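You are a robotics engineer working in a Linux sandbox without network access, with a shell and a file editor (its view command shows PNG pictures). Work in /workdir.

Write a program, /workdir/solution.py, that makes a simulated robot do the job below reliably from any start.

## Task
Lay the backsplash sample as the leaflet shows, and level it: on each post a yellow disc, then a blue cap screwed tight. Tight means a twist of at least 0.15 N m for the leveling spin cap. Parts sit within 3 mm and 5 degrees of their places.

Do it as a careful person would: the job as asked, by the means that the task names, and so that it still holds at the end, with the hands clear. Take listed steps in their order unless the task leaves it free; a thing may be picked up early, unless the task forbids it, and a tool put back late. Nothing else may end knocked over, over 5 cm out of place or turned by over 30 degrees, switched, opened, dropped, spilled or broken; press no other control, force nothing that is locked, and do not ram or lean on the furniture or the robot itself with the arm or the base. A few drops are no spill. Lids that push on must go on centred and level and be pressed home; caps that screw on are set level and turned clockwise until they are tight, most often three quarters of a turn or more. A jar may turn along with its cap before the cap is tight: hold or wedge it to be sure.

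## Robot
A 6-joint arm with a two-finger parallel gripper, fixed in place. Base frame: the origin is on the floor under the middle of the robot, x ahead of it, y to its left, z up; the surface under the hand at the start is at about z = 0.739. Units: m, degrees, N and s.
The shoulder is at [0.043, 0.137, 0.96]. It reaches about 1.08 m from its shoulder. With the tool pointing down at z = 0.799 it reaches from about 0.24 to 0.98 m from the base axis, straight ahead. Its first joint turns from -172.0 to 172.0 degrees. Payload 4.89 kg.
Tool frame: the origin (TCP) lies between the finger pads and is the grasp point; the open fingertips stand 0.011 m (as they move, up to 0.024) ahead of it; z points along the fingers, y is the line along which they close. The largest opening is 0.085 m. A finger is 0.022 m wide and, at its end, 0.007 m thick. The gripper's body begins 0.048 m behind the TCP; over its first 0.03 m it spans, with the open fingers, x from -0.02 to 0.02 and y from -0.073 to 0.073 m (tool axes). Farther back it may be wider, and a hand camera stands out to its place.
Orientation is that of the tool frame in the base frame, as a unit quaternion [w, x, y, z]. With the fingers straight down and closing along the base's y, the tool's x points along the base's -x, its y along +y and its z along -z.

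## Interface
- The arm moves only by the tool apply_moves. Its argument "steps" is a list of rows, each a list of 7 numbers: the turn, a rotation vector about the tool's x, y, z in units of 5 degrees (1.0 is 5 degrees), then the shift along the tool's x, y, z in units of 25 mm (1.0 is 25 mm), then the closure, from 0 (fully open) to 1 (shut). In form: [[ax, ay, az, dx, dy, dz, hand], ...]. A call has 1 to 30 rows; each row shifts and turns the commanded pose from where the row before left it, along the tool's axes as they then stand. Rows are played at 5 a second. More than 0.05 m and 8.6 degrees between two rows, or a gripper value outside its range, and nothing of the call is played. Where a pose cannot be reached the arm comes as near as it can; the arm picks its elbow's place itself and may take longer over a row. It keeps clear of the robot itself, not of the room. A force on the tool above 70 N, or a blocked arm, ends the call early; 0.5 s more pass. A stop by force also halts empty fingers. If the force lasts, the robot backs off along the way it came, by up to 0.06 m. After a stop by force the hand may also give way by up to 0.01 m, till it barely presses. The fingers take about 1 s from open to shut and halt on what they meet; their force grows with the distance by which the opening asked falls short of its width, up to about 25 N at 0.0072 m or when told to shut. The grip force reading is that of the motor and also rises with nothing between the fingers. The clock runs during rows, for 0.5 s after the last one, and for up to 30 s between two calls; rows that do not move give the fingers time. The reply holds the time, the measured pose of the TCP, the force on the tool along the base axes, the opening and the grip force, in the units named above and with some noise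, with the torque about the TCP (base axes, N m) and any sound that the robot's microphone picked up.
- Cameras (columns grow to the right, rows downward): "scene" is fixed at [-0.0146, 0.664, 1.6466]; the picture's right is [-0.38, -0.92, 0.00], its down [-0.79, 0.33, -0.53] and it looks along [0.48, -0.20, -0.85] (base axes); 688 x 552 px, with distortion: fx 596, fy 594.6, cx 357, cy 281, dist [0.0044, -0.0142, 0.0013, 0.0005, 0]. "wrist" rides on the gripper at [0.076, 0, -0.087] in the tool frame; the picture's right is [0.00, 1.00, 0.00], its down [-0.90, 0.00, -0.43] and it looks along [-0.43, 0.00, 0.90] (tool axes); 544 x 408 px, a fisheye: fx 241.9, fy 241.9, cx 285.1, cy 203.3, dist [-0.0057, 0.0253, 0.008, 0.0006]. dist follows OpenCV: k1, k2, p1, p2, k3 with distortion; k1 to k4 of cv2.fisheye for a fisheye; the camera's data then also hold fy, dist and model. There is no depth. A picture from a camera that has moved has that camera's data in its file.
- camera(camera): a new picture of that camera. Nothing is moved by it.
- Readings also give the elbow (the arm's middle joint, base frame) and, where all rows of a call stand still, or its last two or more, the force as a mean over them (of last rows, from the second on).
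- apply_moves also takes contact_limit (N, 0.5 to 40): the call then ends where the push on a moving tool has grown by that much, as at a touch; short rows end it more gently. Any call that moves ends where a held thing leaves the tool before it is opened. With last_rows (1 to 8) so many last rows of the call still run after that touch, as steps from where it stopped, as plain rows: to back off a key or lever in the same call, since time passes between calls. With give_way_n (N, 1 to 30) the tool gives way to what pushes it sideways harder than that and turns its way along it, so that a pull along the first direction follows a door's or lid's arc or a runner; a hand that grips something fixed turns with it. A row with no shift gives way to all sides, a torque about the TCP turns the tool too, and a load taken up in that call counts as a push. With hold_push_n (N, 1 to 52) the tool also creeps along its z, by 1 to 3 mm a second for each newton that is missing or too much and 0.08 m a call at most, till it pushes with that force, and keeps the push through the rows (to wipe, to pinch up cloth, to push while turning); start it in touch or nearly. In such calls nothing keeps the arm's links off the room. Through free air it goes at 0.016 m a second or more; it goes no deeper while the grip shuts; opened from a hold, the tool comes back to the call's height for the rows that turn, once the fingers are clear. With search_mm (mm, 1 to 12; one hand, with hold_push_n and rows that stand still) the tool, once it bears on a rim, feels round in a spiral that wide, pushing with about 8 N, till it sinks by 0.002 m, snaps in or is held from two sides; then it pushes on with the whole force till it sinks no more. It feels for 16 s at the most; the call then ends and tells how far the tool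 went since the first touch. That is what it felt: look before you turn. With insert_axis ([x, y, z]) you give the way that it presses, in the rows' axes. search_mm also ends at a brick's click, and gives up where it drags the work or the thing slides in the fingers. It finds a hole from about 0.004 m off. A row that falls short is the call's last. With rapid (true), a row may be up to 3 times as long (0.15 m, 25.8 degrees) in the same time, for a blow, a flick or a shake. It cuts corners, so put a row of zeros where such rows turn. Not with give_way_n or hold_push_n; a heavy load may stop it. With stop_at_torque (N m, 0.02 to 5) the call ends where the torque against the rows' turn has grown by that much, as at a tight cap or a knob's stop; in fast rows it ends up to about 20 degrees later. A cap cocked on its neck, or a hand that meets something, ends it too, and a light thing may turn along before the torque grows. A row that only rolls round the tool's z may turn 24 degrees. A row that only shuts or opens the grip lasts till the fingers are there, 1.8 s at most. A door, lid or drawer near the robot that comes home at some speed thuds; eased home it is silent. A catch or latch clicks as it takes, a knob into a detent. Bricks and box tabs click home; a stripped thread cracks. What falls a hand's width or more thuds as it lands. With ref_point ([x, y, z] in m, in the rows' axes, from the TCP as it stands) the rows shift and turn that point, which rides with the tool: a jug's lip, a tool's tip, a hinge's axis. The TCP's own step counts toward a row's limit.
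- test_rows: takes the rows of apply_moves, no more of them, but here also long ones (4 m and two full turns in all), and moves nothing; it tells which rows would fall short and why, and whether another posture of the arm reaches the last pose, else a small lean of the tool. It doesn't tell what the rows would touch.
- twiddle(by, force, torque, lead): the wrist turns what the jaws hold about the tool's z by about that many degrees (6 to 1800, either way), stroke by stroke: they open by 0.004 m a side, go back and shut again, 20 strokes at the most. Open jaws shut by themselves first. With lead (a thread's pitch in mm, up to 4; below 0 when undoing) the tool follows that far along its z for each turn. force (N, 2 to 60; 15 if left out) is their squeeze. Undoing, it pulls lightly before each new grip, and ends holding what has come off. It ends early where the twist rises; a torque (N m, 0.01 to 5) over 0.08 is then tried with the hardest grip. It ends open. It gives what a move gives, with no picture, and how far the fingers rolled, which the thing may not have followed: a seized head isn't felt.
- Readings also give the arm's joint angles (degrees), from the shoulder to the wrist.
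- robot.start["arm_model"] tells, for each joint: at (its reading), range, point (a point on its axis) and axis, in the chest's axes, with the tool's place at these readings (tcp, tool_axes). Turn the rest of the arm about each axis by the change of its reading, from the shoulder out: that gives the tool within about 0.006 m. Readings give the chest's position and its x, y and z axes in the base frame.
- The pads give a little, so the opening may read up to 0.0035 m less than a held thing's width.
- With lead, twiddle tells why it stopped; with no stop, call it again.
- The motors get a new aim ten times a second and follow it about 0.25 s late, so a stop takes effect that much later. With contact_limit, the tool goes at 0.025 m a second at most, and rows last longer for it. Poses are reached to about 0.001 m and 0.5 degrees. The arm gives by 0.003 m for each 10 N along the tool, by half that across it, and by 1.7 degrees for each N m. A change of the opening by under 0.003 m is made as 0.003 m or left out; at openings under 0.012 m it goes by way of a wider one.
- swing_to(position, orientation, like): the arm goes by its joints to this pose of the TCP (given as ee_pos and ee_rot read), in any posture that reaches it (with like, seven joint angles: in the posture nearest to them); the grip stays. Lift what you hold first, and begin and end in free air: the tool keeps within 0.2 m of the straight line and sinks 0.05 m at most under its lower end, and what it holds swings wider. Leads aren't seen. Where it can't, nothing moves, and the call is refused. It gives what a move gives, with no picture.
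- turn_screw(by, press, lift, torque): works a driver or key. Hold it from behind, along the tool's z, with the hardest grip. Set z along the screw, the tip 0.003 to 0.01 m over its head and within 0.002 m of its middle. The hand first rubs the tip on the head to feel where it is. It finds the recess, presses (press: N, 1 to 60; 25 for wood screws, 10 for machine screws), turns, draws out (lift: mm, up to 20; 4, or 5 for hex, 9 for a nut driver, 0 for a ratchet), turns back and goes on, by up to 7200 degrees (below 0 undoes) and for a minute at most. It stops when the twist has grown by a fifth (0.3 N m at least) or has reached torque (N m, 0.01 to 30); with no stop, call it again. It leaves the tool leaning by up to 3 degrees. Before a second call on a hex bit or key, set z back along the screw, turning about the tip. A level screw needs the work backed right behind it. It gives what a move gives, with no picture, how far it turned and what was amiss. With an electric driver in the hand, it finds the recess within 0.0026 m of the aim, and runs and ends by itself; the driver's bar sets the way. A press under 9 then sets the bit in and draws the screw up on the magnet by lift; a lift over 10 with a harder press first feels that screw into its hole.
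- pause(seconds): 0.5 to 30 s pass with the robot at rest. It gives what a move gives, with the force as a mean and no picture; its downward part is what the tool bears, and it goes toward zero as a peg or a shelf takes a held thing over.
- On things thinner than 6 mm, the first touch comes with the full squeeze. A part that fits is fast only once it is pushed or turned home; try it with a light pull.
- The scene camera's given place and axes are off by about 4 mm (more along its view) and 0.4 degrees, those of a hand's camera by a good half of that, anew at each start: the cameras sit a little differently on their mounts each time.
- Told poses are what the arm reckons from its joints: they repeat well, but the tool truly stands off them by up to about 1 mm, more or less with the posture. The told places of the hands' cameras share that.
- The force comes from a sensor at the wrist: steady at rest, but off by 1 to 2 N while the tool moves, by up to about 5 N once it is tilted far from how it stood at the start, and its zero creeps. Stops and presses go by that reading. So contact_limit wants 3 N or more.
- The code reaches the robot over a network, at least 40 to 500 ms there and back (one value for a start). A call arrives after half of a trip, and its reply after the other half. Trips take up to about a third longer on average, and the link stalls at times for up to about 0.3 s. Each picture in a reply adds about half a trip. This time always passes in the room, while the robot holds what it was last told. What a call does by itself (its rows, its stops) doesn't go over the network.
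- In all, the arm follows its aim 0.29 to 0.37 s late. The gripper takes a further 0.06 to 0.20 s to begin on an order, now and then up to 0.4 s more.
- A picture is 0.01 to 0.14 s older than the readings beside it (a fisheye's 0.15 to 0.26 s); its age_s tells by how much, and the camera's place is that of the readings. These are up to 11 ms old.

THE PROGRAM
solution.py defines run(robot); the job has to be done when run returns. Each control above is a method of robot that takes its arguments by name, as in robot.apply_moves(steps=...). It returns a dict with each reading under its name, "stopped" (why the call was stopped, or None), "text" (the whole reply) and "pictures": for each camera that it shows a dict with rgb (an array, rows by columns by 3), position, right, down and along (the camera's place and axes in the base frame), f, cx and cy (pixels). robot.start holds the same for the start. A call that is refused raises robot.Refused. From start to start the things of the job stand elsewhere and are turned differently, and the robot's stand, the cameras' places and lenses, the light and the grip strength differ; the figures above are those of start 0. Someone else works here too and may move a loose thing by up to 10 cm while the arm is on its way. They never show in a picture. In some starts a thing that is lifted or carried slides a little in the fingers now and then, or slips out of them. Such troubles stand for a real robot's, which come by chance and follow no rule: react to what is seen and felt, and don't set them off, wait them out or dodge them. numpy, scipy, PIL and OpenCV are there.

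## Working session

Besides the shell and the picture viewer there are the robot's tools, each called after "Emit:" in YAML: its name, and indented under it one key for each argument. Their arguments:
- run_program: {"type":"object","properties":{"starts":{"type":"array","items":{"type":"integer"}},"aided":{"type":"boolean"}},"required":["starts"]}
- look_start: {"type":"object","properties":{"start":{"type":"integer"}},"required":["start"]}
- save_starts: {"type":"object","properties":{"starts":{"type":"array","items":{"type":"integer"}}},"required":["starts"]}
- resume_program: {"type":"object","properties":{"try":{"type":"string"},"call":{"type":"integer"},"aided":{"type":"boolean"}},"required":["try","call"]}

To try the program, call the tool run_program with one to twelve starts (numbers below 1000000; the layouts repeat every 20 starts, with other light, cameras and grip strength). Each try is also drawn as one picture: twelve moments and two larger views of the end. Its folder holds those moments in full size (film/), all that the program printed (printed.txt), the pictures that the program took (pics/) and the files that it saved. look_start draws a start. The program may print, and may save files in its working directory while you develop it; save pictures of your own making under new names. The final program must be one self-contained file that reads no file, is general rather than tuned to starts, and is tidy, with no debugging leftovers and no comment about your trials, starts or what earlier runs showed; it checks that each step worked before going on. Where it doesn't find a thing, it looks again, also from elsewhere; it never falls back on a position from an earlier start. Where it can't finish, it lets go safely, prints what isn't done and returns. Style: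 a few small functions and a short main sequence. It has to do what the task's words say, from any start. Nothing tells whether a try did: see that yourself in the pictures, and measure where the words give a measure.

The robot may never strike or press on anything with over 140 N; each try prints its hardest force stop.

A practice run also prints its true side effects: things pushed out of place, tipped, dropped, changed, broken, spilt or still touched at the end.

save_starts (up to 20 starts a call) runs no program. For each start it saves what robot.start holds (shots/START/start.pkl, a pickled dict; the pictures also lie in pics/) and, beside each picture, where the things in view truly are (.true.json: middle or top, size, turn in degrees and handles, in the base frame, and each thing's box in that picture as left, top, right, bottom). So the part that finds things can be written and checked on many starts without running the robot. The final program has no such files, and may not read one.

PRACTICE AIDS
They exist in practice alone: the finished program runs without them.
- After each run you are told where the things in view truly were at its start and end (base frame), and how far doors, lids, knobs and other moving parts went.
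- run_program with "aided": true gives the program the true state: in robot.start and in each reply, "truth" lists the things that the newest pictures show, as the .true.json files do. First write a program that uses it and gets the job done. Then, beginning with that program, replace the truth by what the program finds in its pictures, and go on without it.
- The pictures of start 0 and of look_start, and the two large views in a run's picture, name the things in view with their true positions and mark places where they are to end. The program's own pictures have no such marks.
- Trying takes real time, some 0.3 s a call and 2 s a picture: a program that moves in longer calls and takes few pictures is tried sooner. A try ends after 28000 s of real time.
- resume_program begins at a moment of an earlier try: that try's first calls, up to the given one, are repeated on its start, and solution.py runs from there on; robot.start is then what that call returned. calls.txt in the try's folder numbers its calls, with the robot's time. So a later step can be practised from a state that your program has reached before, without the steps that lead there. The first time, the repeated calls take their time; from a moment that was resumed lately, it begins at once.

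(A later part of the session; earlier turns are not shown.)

View /workdir/tmp/a.png

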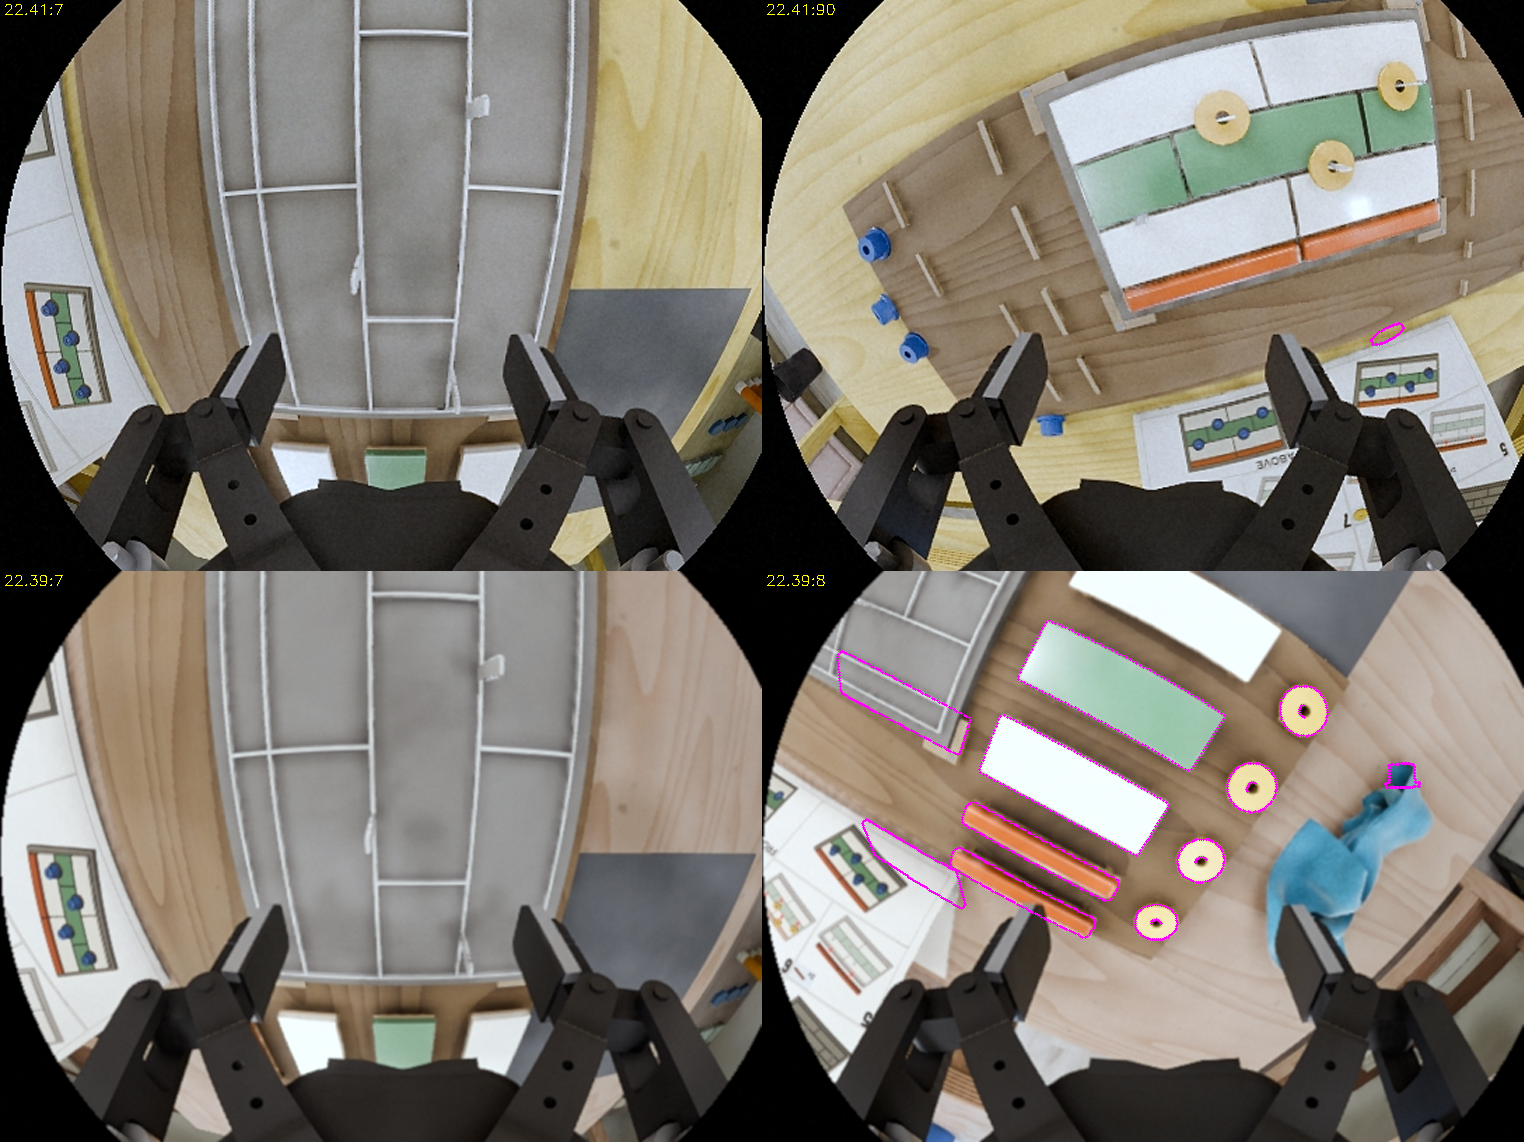

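```bash
cd /workdir && ls && wc -l dev/s*.py && cat dev/s1_kit.py dev/s2_vision.py
```

```text
__pycache__
bak
build.sh
dev
pics
runs
shots
solution.py
start0
tmp
   144 dev/s1_kit.py
   342 dev/s2_new.py
   326 dev/s2_old.py
   379 dev/s2_vision.py
   157 dev/s3_arm.py
   455 dev/s4_job.py
  1135 dev/sol.py
  2938 total
"""Lay the backsplash sample: nine tiles, then a disc and a tight cap on each post.

Poses are 4 x 4 matrices in metres. The board's frame lies in the middle of its ribs, on
the floor of the pockets, with x along the rows and y toward the liners. A part's frame
lies in the middle of its top, and the fingers close along its y.
"""
from collections import namedtuple
from contextlib import suppress
from itertools import product

import cv2
import numpy as np
from numpy.linalg import inv, norm
from scipy.ndimage import gaussian_filter, gaussian_filter1d, map_coordinates, maximum_filter
from scipy.optimize import least_squares
from scipy.spatial.transform import Rotation


# ---------------------------------------------------------------- poses

def shift(x=0.0, y=0.0, z=0.0):
    pose = np.eye(4)
    pose[:3, 3] = x, y, z
    return pose


def turn(x=0.0, y=0.0, z=0.0):
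    """A turn by a rotation vector in degrees."""
    pose = np.eye(4)
    pose[:3, :3] = cv2.Rodrigues(np.radians([x, y, z]))[0]
    return pose


def nudge(values):
    """A shift and a turn from six numbers."""
    return shift(*values[:3]) @ turn(*values[3:6])


def apply(pose, points):
    return points @ pose[:3, :3].T + pose[:3, 3]


def rotvec(pose):
    return Rotation.from_matrix(pose[:3, :3]).as_rotvec(degrees=True)


def tilt(pose):
    """Degrees between a pose's z and its parent's."""
    return np.degrees(np.arccos(np.clip(pose[2, 2], -1, 1)))


def heading(pose):
    return np.degrees(np.arctan2(pose[1, 0], pose[0, 0]))


def skew(a, b):
    """Degrees by which one tile is turned against another; its two ends are alike."""
    return (heading(a) - heading(b) + 90) % 180 - 90


def apart(a, b):
    """Level distance between two poses."""
    return norm((a - b)[:2, 3])


def unit(vectors):
    return vectors / (norm(vectors, axis=-1, keepdims=True) + 1e-12)


DOWN = turn(y=180)


# ---------------------------------------------------------------- the kit

def slab(length, width, depth, radius=0.0015):
    """Corner points of a tile's glaze, which is rounded at its edges."""
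    points = []
    for sx, sy, around, up in product((-1, 1), (-1, 1), *[np.radians([0, 30, 60, 90])] * 2):
        x = sx * (length / 2 - radius + radius * np.cos(up) * np.cos(around))
        y = sy * (width / 2 - radius + radius * np.cos(up) * np.sin(around))
        points += [[x, y, radius * (np.sin(up) - 1)], [x, y, -depth]]
    return np.array(points)


def rings(diameter, *heights):
    angles = np.radians(np.arange(0, 360, 10))
    return np.array([[diameter / 2 * np.cos(a), diameter / 2 * np.sin(a), z]
                     for z in heights for a in angles])


# size: along x, along y, high; bite: how far below its top the fingertips take it;
# tints: mixes of red, green and blue in all of which it is high; solids: its convex pieces.
Kind = namedtuple("Kind", "name colour size bite tints solids hole")
WHITE = Kind("white tile", "white", (0.15, 0.05, 0.01), 0.0055, [(-0.3, 0, 0.8)],
             [slab(0.15, 0.05, 0.007)], 0)
GREEN = Kind("green tile", "green", (0.15, 0.05, 0.01), 0.0055, [(-1, 1.5, -0.5)],
             [slab(0.15, 0.05, 0.007)], 0)
HALF = Kind("half tile", "green", (0.05, 0.0735, 0.01), 0.0055, [(-1, 1.5, -0.5)],
            [slab(0.0497, 0.0732, 0.007)], 0)
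LINER = Kind("liner", "brown", (0.15, 0.02, 0.015), 0.009, [(1.3, -1.8, 0.7)],
             [slab(0.15, 0.02, 0.011, 0.0045)], 0)
DISC = Kind("disc", "yellow", (0.04, 0.04, 0.004), 0.008, [(-0.5, 1.5, -0.8), (1, 0, -0.8)],
            [rings(0.04, -0.0005, -0.0035)], 0.0098)
CAP = Kind("cap", "blue", (0.027, 0.027, 0.022), 0.013, [(-0.8, -0.2, 1)],
           [rings(0.0268, -0.0003, -0.018), rings(0.0357, -0.0183, -0.0217)], 0.0098)
KINDS = WHITE, GREEN, HALF, LINER, DISC, CAP

# A liner on its back shows only its unglazed foot; the frame of each in that of the other.
FOOT = LINER._replace(colour="pale", tints=[(0, 0, 0.45)], solids=[slab(0.15, 0.02, 0.004, 0.0002)])
UPTURNED = shift(z=-LINER.size[2]) @ turn(x=180)

RIB_TOP, TILE_TOP, DISC_TOP, LINER_TOP, CAP_TOP, POST_TOP = 0.0036, 0.01, 0.014, 0.015, 0.036, 0.038
RIBS = ([((-0.153, y), (0.153, y)) for y in (-0.091, -0.038, 0.015, 0.068, 0.091)]
        + [((x, -0.091), (x, 0.091)) for x in (-0.153, 0.153)]
        + [((x, -0.038), (x, 0.015)) for x in (-0.0765, 0.0765)]
        + [((0, -0.091), (0, -0.038)), ((0, 0.015), (0, 0.091))])
POSTS = [(-0.11475, -0.038), (-0.03825, 0.015), (0.03825, -0.038), (0.11475, 0.015)]
THREAD_PITCH = 0.003
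TIGHT = 0.23  # N m: the twist asked for, with a margin

# The leaflet's order: kind, place on the board, and the sidestep that takes a tile past the posts.
NEARER, FARTHER, ASKEW = shift(y=-0.004), shift(y=0.004), turn(z=5)
LEAFLET = [(WHITE, shift(-0.0765, -0.0645, TILE_TOP), NEARER),
           (WHITE, shift(0.0765, -0.0645, TILE_TOP), NEARER),
           (HALF, shift(-0.11475, -0.0115, TILE_TOP) @ turn(z=90), FARTHER),
           (GREEN, shift(0, -0.0115, TILE_TOP), ASKEW),
           (HALF, shift(0.11475, -0.0115, TILE_TOP) @ turn(z=90), NEARER),
           (WHITE, shift(-0.0765, 0.0415, TILE_TOP), FARTHER),
           (WHITE, shift(0.0765, 0.0415, TILE_TOP), FARTHER),
           (LINER, shift(-0.0765, 0.0795, LINER_TOP), shift()),
           (LINER, shift(0.0765, 0.0795, LINER_TOP), shift()),
           *[(DISC, shift(*post, DISC_TOP) @ turn(z=90), None) for post in POSTS],
           *[(CAP, shift(*post, CAP_TOP) @ turn(z=90), None) for post in POSTS]]


class Trouble(Exception):
    """A step did not work as planned."""


def fingertips(opening):
    """How far ahead of the TCP the fingertips stand; they swing on an arc."""
    return np.sqrt(0.0572 ** 2 - (opening / 2 - 0.006) ** 2) - 0.033


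# ---------------------------------------------------------------- pictures

Sighting = namedtuple("Sighting", "quality pose")


class View:
    """One picture, with the means to look up points of the room in it."""

    def __init__(self, picture, tool=None, opening=0.0, errors=np.zeros(8), balance=1.0):
        self.picture, self.tool, self.opening, self.errors = picture, tool, opening, errors
        self.rgb = (picture["rgb"] * balance).astype(np.float32)
        self.smooth = cv2.blur(self.rgb, (3, 3))
        self.told = shift(*picture["position"])
        axes = np.transpose([picture["right"], picture["down"], picture["along"]])
        self.told[:3, :3] = Rotation.from_matrix(axes).as_matrix()
        self.clear = self.unhidden()

    @property
    def pose(self):
        """The errors are six of the camera's mount and two of its picture's middle."""
        return self.told @ nudge(self.errors)

    def pixels(self, points):
        local, lens, k = apply(inv(self.pose), points), self.picture, self.picture["dist"]
        off_axis = norm(local[..., :2], axis=-1) + 1e-12
        if lens["model"] == "fisheye":
            r = np.arctan2(off_axis, local[..., 2])
            r = r * np.polyval([*k[::-1], 1], r * r)
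        else:
            r = np.minimum(off_axis / np.maximum(local[..., 2], 1e-3), 1.2)
            r = r * np.polyval([k[1], k[0], 1], r * r)
        flat = local[..., :2] * (r / off_axis)[..., None]
        return flat * [lens["f"], lens["fy"]] + [lens["cx"], lens["cy"]] + self.errors[6:]

    def unhidden(self):
        """1 where the picture shows the room, 0 on the gripper and outside the lens."""
        mask = np.zeros(self.rgb.shape[:2], np.float32)
        if self.tool is None:
            return mask + 1
        middle = round(self.picture["cx"]), round(self.picture["cy"])
        cv2.circle(mask, middle, round(1.14 * self.picture["f"]), 1, -1)
        tip, gap = fingertips(self.opening), self.opening / 2
        boxes = [((-0.038, 0.038), (-0.015, 0.015), (-0.08, -0.066))]
        for side in (-1, 1):
            boxes += [((-0.012, 0.012), (side * gap, side * (gap + 0.012)), (tip - 0.04, tip)),
                      ((-0.02, 0.02), (side * gap, side * 0.08), (-0.06, tip - 0.038))]
        for box in boxes:
            corners = self.pixels(apply(self.tool, np.array(list(product(*box)))))
            cv2.fillConvexPoly(mask, cv2.convexHull(corners.astype(np.int32)), 0)
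        return cv2.erode(mask, np.ones((5, 5), np.uint8), borderValue=0)

    def shows(self, pixels):
        return sample(self.clear, pixels) > 0.99

    def from_above(self, image, frame, half, step):
        """An image laid flat on a frame's plane, where that is valid, and its coordinates."""
        ticks = np.arange(-half, half, step)
        x, y = np.meshgrid(ticks, ticks)
        pixels = self.pixels(apply(frame, np.dstack([x, y, 0 * x])))
        return sample(image, pixels), self.shows(pixels), ticks


def sample(image, pixels):
    return map_coordinates(image, [pixels[..., 1], pixels[..., 0]], order=1)


def profiles_across(view, pixels, normals, reach):
    """Colours along short lines, at quarter pixels, and the offsets at which they lie."""
    offsets = np.arange(-reach - 3, reach + 3.1, 0.25)
    lines = pixels[:, None] + offsets[:, None] * normals[:, None]
    return np.dstack([sample(view.rgb[..., i], lines) for i in range(3)]), offsets


def peaks(profiles, offsets, order):
    """Offset and strength of each profile's best falling edge (order 1) or bright line (order 2)."""
    response = -gaussian_filter1d(profiles, 2 + 1.5 * order, axis=1, order=order) * 4 ** order
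    best = (response * np.exp(-0.5 * (offsets / offsets[12]) ** 2))[:, 12:-12].argmax(1) + 12
    rows = np.arange(len(best))
    for _ in range(2):
        best += np.argmax([response[rows, best + i] for i in (-1, 0, 1)], axis=0) - 1
    before, peak, after = (response[rows, best + i] for i in (-1, 0, 1))
    between = np.clip((after - before) / (4 * peak - 2 * before - 2 * after + 1e-9), -1, 1)
    return offsets[best] + 0.25 * between, np.where(peak >= np.maximum(before, after), peak, 0)


# ---------------------------------------------------------------- seeing the board

def match_board(view, around, half):
    """The likeliest rough pose of the board's ribs in a view, and its score up to 1."""
    step = 0.0025
    flat, valid, ticks = view.from_above(np.log(view.rgb.mean(2) + 20), around, half, step)
    lines = cv2.morphologyEx(flat, cv2.MORPH_TOPHAT, np.ones((5, 5), np.uint8))
    lines = gaussian_filter(np.minimum(lines, 0.2) * valid, 1.2)
    best = (-1, around)
    for angle in range(0, 360, 2):
        template = np.zeros((151, 151), np.float32)
        for rib in RIBS:
            ends = np.array(rib) @ turn(z=angle)[:2, :2].T / step + 75
            cv2.line(template, *np.round(ends * 16).astype(int), 1, shift=4)
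        template = gaussian_filter(template, 1.2) - gaussian_filter(template, 4)
        _, score, _, (i, j) = cv2.minMaxLoc(cv2.filter2D(lines, -1, template))
        score /= 0.2 * np.maximum(template, 0).sum()
        if score > best[0]:
            best = score, around @ shift(ticks[i], ticks[j], -RIB_TOP) @ turn(z=angle)
    return best


def rib_points():
    """Points along the ribs, the way each one runs, and the number of its rib."""
    rows = []
    for number, (a, b) in enumerate(np.array(RIBS)):
        for along in np.arange(0.008, norm(b - a) - 0.007, 0.004):
            rows.append([*(a + along * unit(b - a)), RIB_TOP, *unit(b - a), 0, number])
    rows = np.array(rows)
    return rows[:, :3], rows[:, 3:6], rows[:, 6]


def sight_ribs(view, board, reach):
    """The rib points that a view shows steeply: where they are seen, and how strongly."""
    points, ways, numbers = rib_points()
    pixels = view.pixels(apply(board, points))
    normals = unit(view.pixels(apply(board, points + 0.001 * ways)) - pixels) @ [[0, 1], [-1, 0]]
    rays = (inv(board) @ view.pose)[:3, 3] - points
    steep = np.abs(np.cross(rays, ways)[:, 2]) < 0.65 * rays[:, 2]
    colours, offsets = profiles_across(view, pixels, normals, reach)
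    offset, strength = peaks(np.log(colours.mean(2) + 20), offsets, 2)
    use = steep & view.shows(pixels)
    seen = pixels + offset[:, None] * normals
    return points[use], seen[use], normals[use], strength[use] > 0.01, numbers[use]


def fit_board(views, board):
    """Refine the board's pose and the views' errors; the quality is that of the worst rib."""
    spread = np.array([0.02, 0.02, 0.02, 3, 0.003, 0.003, 0.005, 0.4, 0.4, 0.4, 1.5, 1.5])

    def placed(x):
        for view in views:
            view.errors = x[4:]
        return board @ shift(*x[:3]) @ turn(z=x[3])

    def misses(x):
        pose = placed(x)
        return np.concatenate([
            np.where(found, np.sum((view.pixels(apply(pose, points)) - seen) * normals, 1), 9)
            for view, (points, seen, normals, found, _) in zip(views, sightings)])

    x = np.zeros(12)
    for reach in (12, 6, 3, 2):
        sightings = [sight_ribs(view, placed(x), reach) for view in views]
        x = least_squares(lambda x: np.r_[misses(x), 0.3 * x / spread], x,
                          x_scale=spread, loss="soft_l1", f_scale=0.3).x
    fits, numbers = np.abs(misses(x)) < 1, np.concatenate([s[4] for s in sightings])
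    return Sighting(min(fits[numbers == n].mean() for n in set(numbers)), placed(x))


def white_balance(view, board):
    """Gains that make the board's floor a neutral grey."""
    floor = np.array(list(product(np.linspace(-0.14, 0.14, 29), np.linspace(-0.08, 0.08, 17), [0])))
    pixels = view.pixels(apply(board, floor))
    grey = np.array([sample(view.rgb[..., i], pixels).mean() for i in range(3)])
    return grey.mean() / grey


# ---------------------------------------------------------------- seeing the parts

# How far a fit seeks edges (pixels) and may stray from its guess (mm and degrees, in the
# part's axes), and whether the part is in the fingers, which hide some of its sides.
Leeway = namedtuple("Leeway", "reach spread held")
STILL = Leeway(3, (1.5, 0.5, 0.7, 0.3, 0.5, 0.5), True)
SLID = Leeway(8, (15, 0.5, 3, 0.3, 4, 0.5), True)
FLAT = Leeway(8, (30, 30, 15, 0.1, 0.1, 20), False)
FREE = Leeway(8, (30, 30, 15, 8, 8, 20), False)


def outline(view, kind, pose):
    """Points of a part's outline as a view sees it, and a point just beyond each."""
    eye = (inv(pose) @ view.pose)[:3, 3]
    ahead = unit(-eye)
    across = np.linalg.svd(ahead[None])[2][1:]

    def flatten(points):
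        return np.float32((points - eye) @ across.T / ((points - eye) @ ahead)[:, None] * 1000)

    from_below = not kind.hole and eye[2] < -kind.size[2]  # then only the near side shows glaze
    solids = [solid[solid[:, 1] * eye[1] > 0] if from_below else solid for solid in kind.solids]
    hulls = [solid[cv2.convexHull(flatten(solid), returnPoints=False)[:, 0]] for solid in solids]
    points, outward = [], []
    for hull in hulls:
        sides = np.roll(hull, -1, 0) - hull
        ends = np.r_[0, np.cumsum(norm(np.cross(sides, ahead), axis=1))]
        along = np.linspace(0, ends[-1], 60 if kind.hole else 140, endpoint=False)
        i = np.searchsorted(ends, along, side="right") - 1
        rim = hull[i] + sides[i] * ((along - ends[i]) / np.diff(ends)[i])[:, None]
        out = unit(np.cross(sides[i], rim - eye))
        out *= np.sign(np.sum(out * (rim - hull.mean(0)), 1))[:, None]
        others = [flatten(other) for other in hulls if other is not hull]
        free = [all(cv2.pointPolygonTest(o, p, False) < 0 for o in others) for p in flatten(rim)]
        points.append(rim[free])
        outward.append(out[free])
    if kind.hole and abs(ahead[2]) > 0.3:
        rim = rings(kind.hole, 0 if eye[2] > 0 else -kind.size[2])[::2]
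        inward = -unit(rim * [1, 1, 0])
        sharp = (np.sum(inward * (rim - eye), 1) > 0) | (kind.size[2] > kind.hole)
        points.append(rim[sharp])
        outward.append(inward[sharp])
    return np.vstack(points), np.vstack(outward)


def tinted(colours, kind):
    """How much colours lean toward a kind's; brown and pale show in ratios rather than differences."""
    if kind.colour == "brown":
        colours = 100 * np.log(np.maximum(colours, 0.55 * colours[..., 1:2]) + 15)
    tint = np.min(colours @ np.float32(kind.tints).T, -1)
    if kind.colour == "pale":  # its hue lies between those of white tiles and wood
        tint -= 400 * norm(np.diff(np.log(colours + 8)) + np.float32([0.11, 0.06]), axis=-1)
    return tint


def edges_near(view, kind, pixels, normals, reach):
    """Edges are sought in the kind's tint; those of a plain part, once near, in the colours that meet there."""
    colours, offsets = profiles_across(view, pixels, normals, reach)
    if reach > 3 or not kind.hole:
        return peaks(tinted(colours, kind), offsets, 1)
    inside, outside = (colours[:, np.abs(offsets - at) <= 0.75].mean(1) for at in (-2.25, 2.25))
    return peaks(np.sum(colours * unit(inside - outside)[:, None], 2), offsets, 1)


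def sight_outline(view, kind, pose, bleed, reach):
    """A row for each shown point of an outline: its side, how clear its edge is, how far off
    that lies, and how the point moves with each unknown of the fit."""
    points, outward = outline(view, kind, pose)
    pixels = view.pixels(apply(pose, points))
    shown = view.shows(pixels)
    if shown.mean() < 0.3:
        return np.empty((0, 10))
    points, outward, pixels = points[shown], outward[shown], pixels[shown]
    normals = unit(view.pixels(apply(pose, points + 1e-4 * outward)) - pixels)
    offset, strength = edges_near(view, kind, pixels + bleed * normals, normals, reach)
    trust = np.clip(strength / np.clip(0.4 * np.percentile(strength, 80), 3, 8), 0, 1) ** 2
    slopes = [np.sum((view.pixels(apply(pose @ nudge(0.1 * step), points)) - pixels) * normals, 1) * 10
              for step in np.diag(fit_units(kind))]
    x, y, _ = (outward @ upper_face(kind, pose)[0][:3, :3]).T
    sides = np.round(np.arctan2(y, x) / (np.pi / 2)) % 4
    sides[norm(points[:, :2], axis=1) < kind.hole] = 4
    return np.column_stack([sides, trust, offset, *slopes, np.ones(len(points))])


def fit_units(kind):
    return np.array([0.001, 0.001, 0.001, 1, 1, 0 if kind.hole else 1])


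def fit_part(views, kind, guess, leeway):
    """Pull a part's outline onto the edges in some views; the quality is the share that fits.

    The unknowns are six of the pose and the pixels by which its colour bleeds outward.
    """
    pose, moved = guess, np.zeros(7)
    stiffness = np.diag(3 / np.square([*leeway.spread, 0.15 if kind.hole else 0.5]))
    for reach in np.minimum((8, 6, 4, 3, 2, 2), leeway.reach):
        rows = np.vstack([sight_outline(view, kind, pose, moved[6], reach) for view in views])
        if not len(rows):
            return Sighting(0, guess)
        sides, trust, offset, slopes = rows[:, 0].astype(int), rows[:, 1], rows[:, 2], rows[:, 3:]
        weight, change = trust * len(sides) / (2 * np.bincount(sides)[sides] + len(sides) / 8), np.zeros(7)
        for slack in (reach, reach / 2, reach / 4, reach / 5):
            weighted = slopes.T * weight / (1 + ((offset - slopes @ change) / slack) ** 2)
            change = np.linalg.solve(weighted @ slopes + stiffness, weighted @ offset - stiffness @ moved)
        pose, moved = pose @ nudge(change[:6] * fit_units(kind)), moved + change
    fits = trust * np.exp(-0.5 * (offset - slopes @ change) ** 2)
    score = {side: fits[sides == side].mean() for side in range(5) if np.sum(sides == side) > 2}
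    around = [score.get(side, 0) for side in range(4)]
    weakest = min(max(around[::2]) if leeway.held else min(around), score.get(4, 1))
    return Sighting(min(fits.mean(), 0.3 + weakest), pose)


def upper_face(kind, part):
    """The frame of the face that a tile turns up, in its own frame, and its size seen that way."""
    roll = 0 if kind.hole else 90 * round(np.degrees(np.arctan2(-part[2, 1], part[2, 2])) / 90)
    length, width, height = kind.size
    size = (length, height, width) if roll % 180 else kind.size
    return shift(z=-height / 2) @ turn(x=roll) @ shift(z=size[2] / 2), size


def has_colour(view, kind, pose):
    """Whether a kind's colour shows where a part seems to lie; glare may pale some of it."""
    face, size = upper_face(kind, pose)
    grid = np.array(list(product(*[np.linspace(-0.35, 0.35, 9)] * 2, [-0.3 if kind.hole else 0])))
    pixels = view.pixels(apply(pose @ face, grid * size))
    pixels = pixels[view.shows(pixels)]
    if len(pixels) < 30:
        return False
    r, g, b = (np.log(sample(view.smooth[..., i], pixels) + 8) for i in range(3))
    green = (g - r > 0.04) & (2 * g - r - b > 0.08) & (g - b > 0.2 * (g - r))
    tests = {"green": green,
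             "blue": (b - g > 0.12) & (b - r > 0.25),
             "yellow": (g - b > 0.15) & (g - b > 1.5 * (r - g)) & ~green,
             "brown": r - g > 0.18,
             "pale": (np.abs(r - g - 0.1) < 0.05) & (np.abs(g - b - 0.06) < 0.07),
             "white": (np.abs(r - g) < 0.08) & (np.abs(b - g) < 0.1) & (green.mean() < 0.15)}
    return tests[kind.colour].mean() > 0.3


def stands_out(view, kind, pose):
    """Whether an outline's inside differs from what is round it; an empty pocket has only a bright rim."""
    points, outward = outline(view, kind, pose)
    pixels = view.pixels(apply(pose, points - np.multiply.outer([-4, 0, 1, 2, 4, 10], outward) / 1000))
    pixels = pixels[:, view.shows(pixels).all(0)]
    colours = np.dstack([sample(view.rgb[..., i], pixels) for i in range(3)])
    outside, *rim, inside, middle = tinted(colours, kind)
    hollow = kind is WHITE and np.sum(middle < 0.85 * np.max(rim, 0)) > len(middle) / 2
    return not hollow and np.sum(inside - outside > (18 if kind.hole else 10)) > len(inside) / 2


def best_fit(view, kind, guesses, leeway, enough=0.85):
    """The best sighting from some guesses, tried in turn until one fits well."""
    best = Sighting(0, guesses[0])
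    for guess in guesses:
        found = fit_part([view], kind, guess, leeway)
        stayed = norm((found.pose - guess)[:3, 3]) < 0.04
        if (found.quality > best.quality + 0.02 and stayed and has_colour(view, kind, found.pose)
                and (leeway.held or stands_out(view, kind, found.pose))):
            best = found
        if best.quality > enough:
            break
    return best


def ways_to_lie(kind):
    """The turns by which a part may have tipped over."""
    if kind is CAP:
        tips = [*product((30,), range(0, 360, 90)), *product((104,), range(0, 360, 45)), (180, 0)]
        return [turn(z=way) @ turn(y=tip) for tip, way in tips]
    if kind is LINER:
        return [turn(x=90), turn(x=-90)]
    return [turn(x=20), turn(x=-20), turn(y=12), turn(y=-12)]


def foot_first(view, liner):
    """A liner on its side, mirrored if need be so that its pale foot lies where the view has it."""
    foot = np.array([[x, 0.01 * np.sign(liner[2, 1]), -0.013] for x in np.linspace(-0.06, 0.06, 25)])
    return max(liner, liner @ shift(z=-0.011) @ turn(y=180),
               key=lambda pose: sample(view.rgb[..., 1], view.pixels(apply(pose, foot))).mean())


def fit_loose(view, kind, guess):
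    """The best sighting of a loose part near a guess: lying flat, unless tipped fits clearly better."""
    top = shift(z=kind.size[2] / 2)
    middle = shift(*(guess @ inv(top))[:3, 3]) @ turn(z=heading(guess))
    flat = best_fit(view, kind, [shift(z=z) @ middle @ top for z in (0, -0.012, 0.012)], FLAT)
    tipped = [middle @ way @ top for way in ways_to_lie(kind)]
    glaze = kind._replace(tints=[(1.2, -1.5, 0.3)]) if kind is LINER else kind  # blind to the pale foot
    free = best_fit(view, glaze, [flat.pose, guess] + tipped, FREE)
    if free.quality < flat.quality + 0.08:
        return flat
    return free._replace(pose=foot_first(view, free.pose)) if kind is LINER and tilt(free.pose) > 60 else free


def likely_poses(view, kind, around):
    """Where something of a kind's shape and colour shows in a view, about a level frame."""
    step = 0.002
    flat, valid, ticks = view.from_above(tinted(view.rgb, kind), around, 0.3, step)
    flat = cv2.morphologyEx(flat, cv2.MORPH_CLOSE if kind.hole else cv2.MORPH_OPEN,
                            np.ones((7, 7) if kind.hole else (3, 3), np.uint8))
    rise = np.array(np.gradient(gaussian_filter(flat, 1.2)))
    rise *= cv2.erode(np.uint8(valid), np.ones((7, 7), np.uint8)) / (norm(rise, axis=0) + 2)
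    inflow = np.float32(-np.gradient(rise[0], axis=0) - np.gradient(rise[1], axis=1))
    x, y = np.meshgrid(*[np.arange(-41, 42) * step] * 2)
    length, width, _ = np.ptp(np.vstack(kind.solids), axis=0)
    angles, scores = [0] if kind.hole else range(0, 180, 3), []
    for angle in angles:
        u, v = np.abs(np.tensordot(turn(z=-angle)[:2, :2], [x, y], 1))
        inside = width / 2 - np.hypot(u, v) if kind.hole else np.minimum(length / 2 - u, width / 2 - v)
        girth = np.pi * width if kind.hole else 2 * (length + width)
        scores.append(cv2.filter2D(inflow, -1, np.clip(inside / step + 0.5, 0, 1)) * step / girth)
    score, which = np.max(scores, 0), np.argmax(scores, 0)
    tops = np.argwhere((score == maximum_filter(score, 9)) & (score > 0.22))
    poses = [around @ shift(ticks[i], ticks[j]) @ turn(z=angles[which[j, i]])
             for j, i in sorted(tops, key=lambda top: -score[tuple(top)])[:60]]
    return [pose for pose in poses if has_colour(view, kind, pose)]
```

```bash
cd /workdir && cat dev/s3_arm.py
```

```text
# ---------------------------------------------------------------- the arm

SHOULDER = np.array([0.06, 0.0, 0.96])
WIDEST = 0.085


def posture(tools):
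    """First joint, last joint and stretch of the arm for tool poses."""
    x, y, z, tcp = np.moveaxis(tools[..., :3, :], -1, 0)
    wrist = tcp - 0.242 * z - SHOULDER
    first = (np.arctan2(wrist[..., 1], wrist[..., 0])
             - np.arcsin(np.minimum(0.127 / norm(wrist[..., :2], axis=-1), 1)))
    aside = np.stack([-np.sin(first), np.cos(first), 0 * first], -1)
    outward = unit(np.cross(z, aside))
    last = np.arctan2(np.sum(outward * y, -1), -np.sum(outward * x, -1))
    return np.degrees(first), np.degrees(last), norm(wrist - 0.1 * outward - 0.127 * aside, axis=-1)


def reachable(tools, spare=0.0):
    _, last, stretch = posture(tools)
    return (np.abs(last) < 170 - 500 * spare) & (0.13 + spare < stretch) & (stretch < 0.81 - spare)


def within_reach(tool):
    """A tool pose, drawn toward the robot as far as the arm's length demands."""
    while posture(tool)[2] > 0.812:
        tool = shift(*-0.002 * unit(tool[:2, 3] - SHOULDER[:2])) @ tool
    return tool


def path(start, end, step):
    """Poses along a straight move that turns the way the last joint allows."""
    def split(pose):
        x, y, z, w = Rotation.from_matrix((pose @ DOWN)[:3, :3]).as_quat()
        spin = np.degrees(2 * np.arctan2(z, w))
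        first, last, _ = posture(pose)
        spin += 360 * np.round((first - last - spin) / 360)
        return np.r_[pose[:3, 3], rotvec(pose @ DOWN @ turn(z=-spin)), spin]

    a, b = split(start), split(end)
    count = max(1, norm((b - a)[:3]) / step, (norm((b - a)[3:6]) + abs(b[6] - a[6])) / 8)
    return [nudge(v) @ turn(z=v[6]) @ DOWN for v in np.linspace(a, b, int(np.ceil(count)) + 1)[1:]]


class Arm:
    """Checked moves in the base frame, and pictures from the hand."""

    def __init__(self, robot):
        self.robot, self.reading = robot, robot.start
        self.aim, self.closure = self.pose, max(0.0, 1 - self.opening / WIDEST)
        self.errors, self.balance = np.zeros(8), 1.0
        self.held = None  # the pose of the part in the fingers, in the tool's frame

    @property
    def pose(self):
        pose = shift(*self.reading["ee_pos"])
        pose[:3, :3] = Rotation.from_quat(np.roll(self.reading["ee_rot"], -1)).as_matrix()
        return pose

    @property
    def opening(self):
        return self.reading["opening"]

    def call(self, rows, **options):
        """Play rows; returns why the robot stopped short, if it did."""
        self.reading = self.robot.apply_moves(steps=rows, **options)
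        self.aim, stopped = self.pose, self.reading["stopped"]
        if self.held is not None and (self.opening < 0.003 or "left the tool" in (stopped or "")):
            self.held = None
            self.grip(self.opening + 0.01)
            raise Trouble("a part slipped out of the fingers")
        return stopped

    def play(self, targets, step, **options):
        """Go through the targets; returns why the robot stopped short, if it did."""
        poses = [self.aim]
        for target in targets:
            if not reachable(target, -0.005):
                raise Trouble("a place is out of reach")
            poses += path(poses[-1], target, step) + [target]
        changes = [inv(a) @ b for a, b in zip(poses, poses[1:])]
        rows = [np.r_[rotvec(c) / 5, c[:3, 3] / 0.025, self.closure].tolist() for c in changes]
        for first in range(0, len(rows), 30):
            if stopped := self.call(rows[first:first + 30], **options):
                return stopped
        self.aim = targets[-1]
        return None

    def move(self, *targets, step=0.04):
        """Move through free air."""
        stopped = self.play(targets, step)
        miss = inv(self.aim) @ self.pose
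        if stopped or norm(miss[:3, 3]) > 0.006 or norm(rotvec(miss)) > 3:
            self.aim = self.pose
            raise Trouble(stopped or "the arm fell short of its aim")
        self.aim = self.aim @ nudge(0.6 * np.r_[miss[:3, 3], rotvec(miss)])

    def settle(self, target, step=0.01, within=0.0005):
        """Move, then take out what the joints' friction has left over."""
        for _ in range(4):
            self.move(target, step=step)
            if norm((self.pose - target)[:3, 3] * [1, 1, 0.3]) < within:
                break

    def feel(self, *targets, force=6, step=0.002):
        """Move gently; True if the hand touched something on the way."""
        stopped = self.play(targets, step, contact_limit=force)
        if stopped and "force" not in stopped:
            raise Trouble(stopped)
        return bool(stopped)

    def rise(self, height):
        """Go up to a height, and inward as far as the reach demands."""
        if height > self.aim[2, 3] + 0.002:
            self.move(within_reach(shift(z=height - self.aim[2, 3]) @ self.aim), step=0.02)

    def roll(self, angles, pitch=0.0, **options):
        """Roll clockwise row by row, following a thread down; True if it stopped short."""
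        rows, owed = [], 0.0
        for angle in angles:
            owed += pitch * angle / 360
            descent = owed if abs(angle) < 8 and owed > 0.0004 else 0.0  # longer rows may only roll
            rows.append([0, 0, angle / 5, 0, 0, descent / 0.025, self.closure])
            owed -= descent
        return bool(self.call(rows, **options))

    def spread(self, opening):
        """Have the fingers go to an opening during the next move."""
        self.closure = float(np.clip(1 - opening / WIDEST, 0, 1))

    def grip(self, opening, at=None):
        self.spread(opening)
        self.play([self.aim if at is None else at] * 2, 1)

    def release(self, by, at=None):
        self.held = None
        self.grip(self.opening + by, at)

    def look(self):
        picture = self.robot.camera(camera="wrist")["pictures"]["wrist"]
        return View(picture, self.pose, self.opening, self.errors, self.balance)


def bearing(pose):
    """Direction in degrees from the shoulder to a pose."""
    x, y, _ = pose[:3, 3] - SHOULDER
    return np.degrees(np.arctan2(y, x))


def viewpoint(spot, height):
    """A tool pose from which the hand camera looks down on a spot, or as near as it gets."""
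    tool = shift(*spot[:3, 3]) @ turn(z=bearing(spot)) @ shift(0.04, 0, height) @ DOWN
    while posture(tool)[2] > 0.8:
        tool = tool @ shift(x=0.005, z=-0.0005) @ turn(y=-1)
    return tool
```

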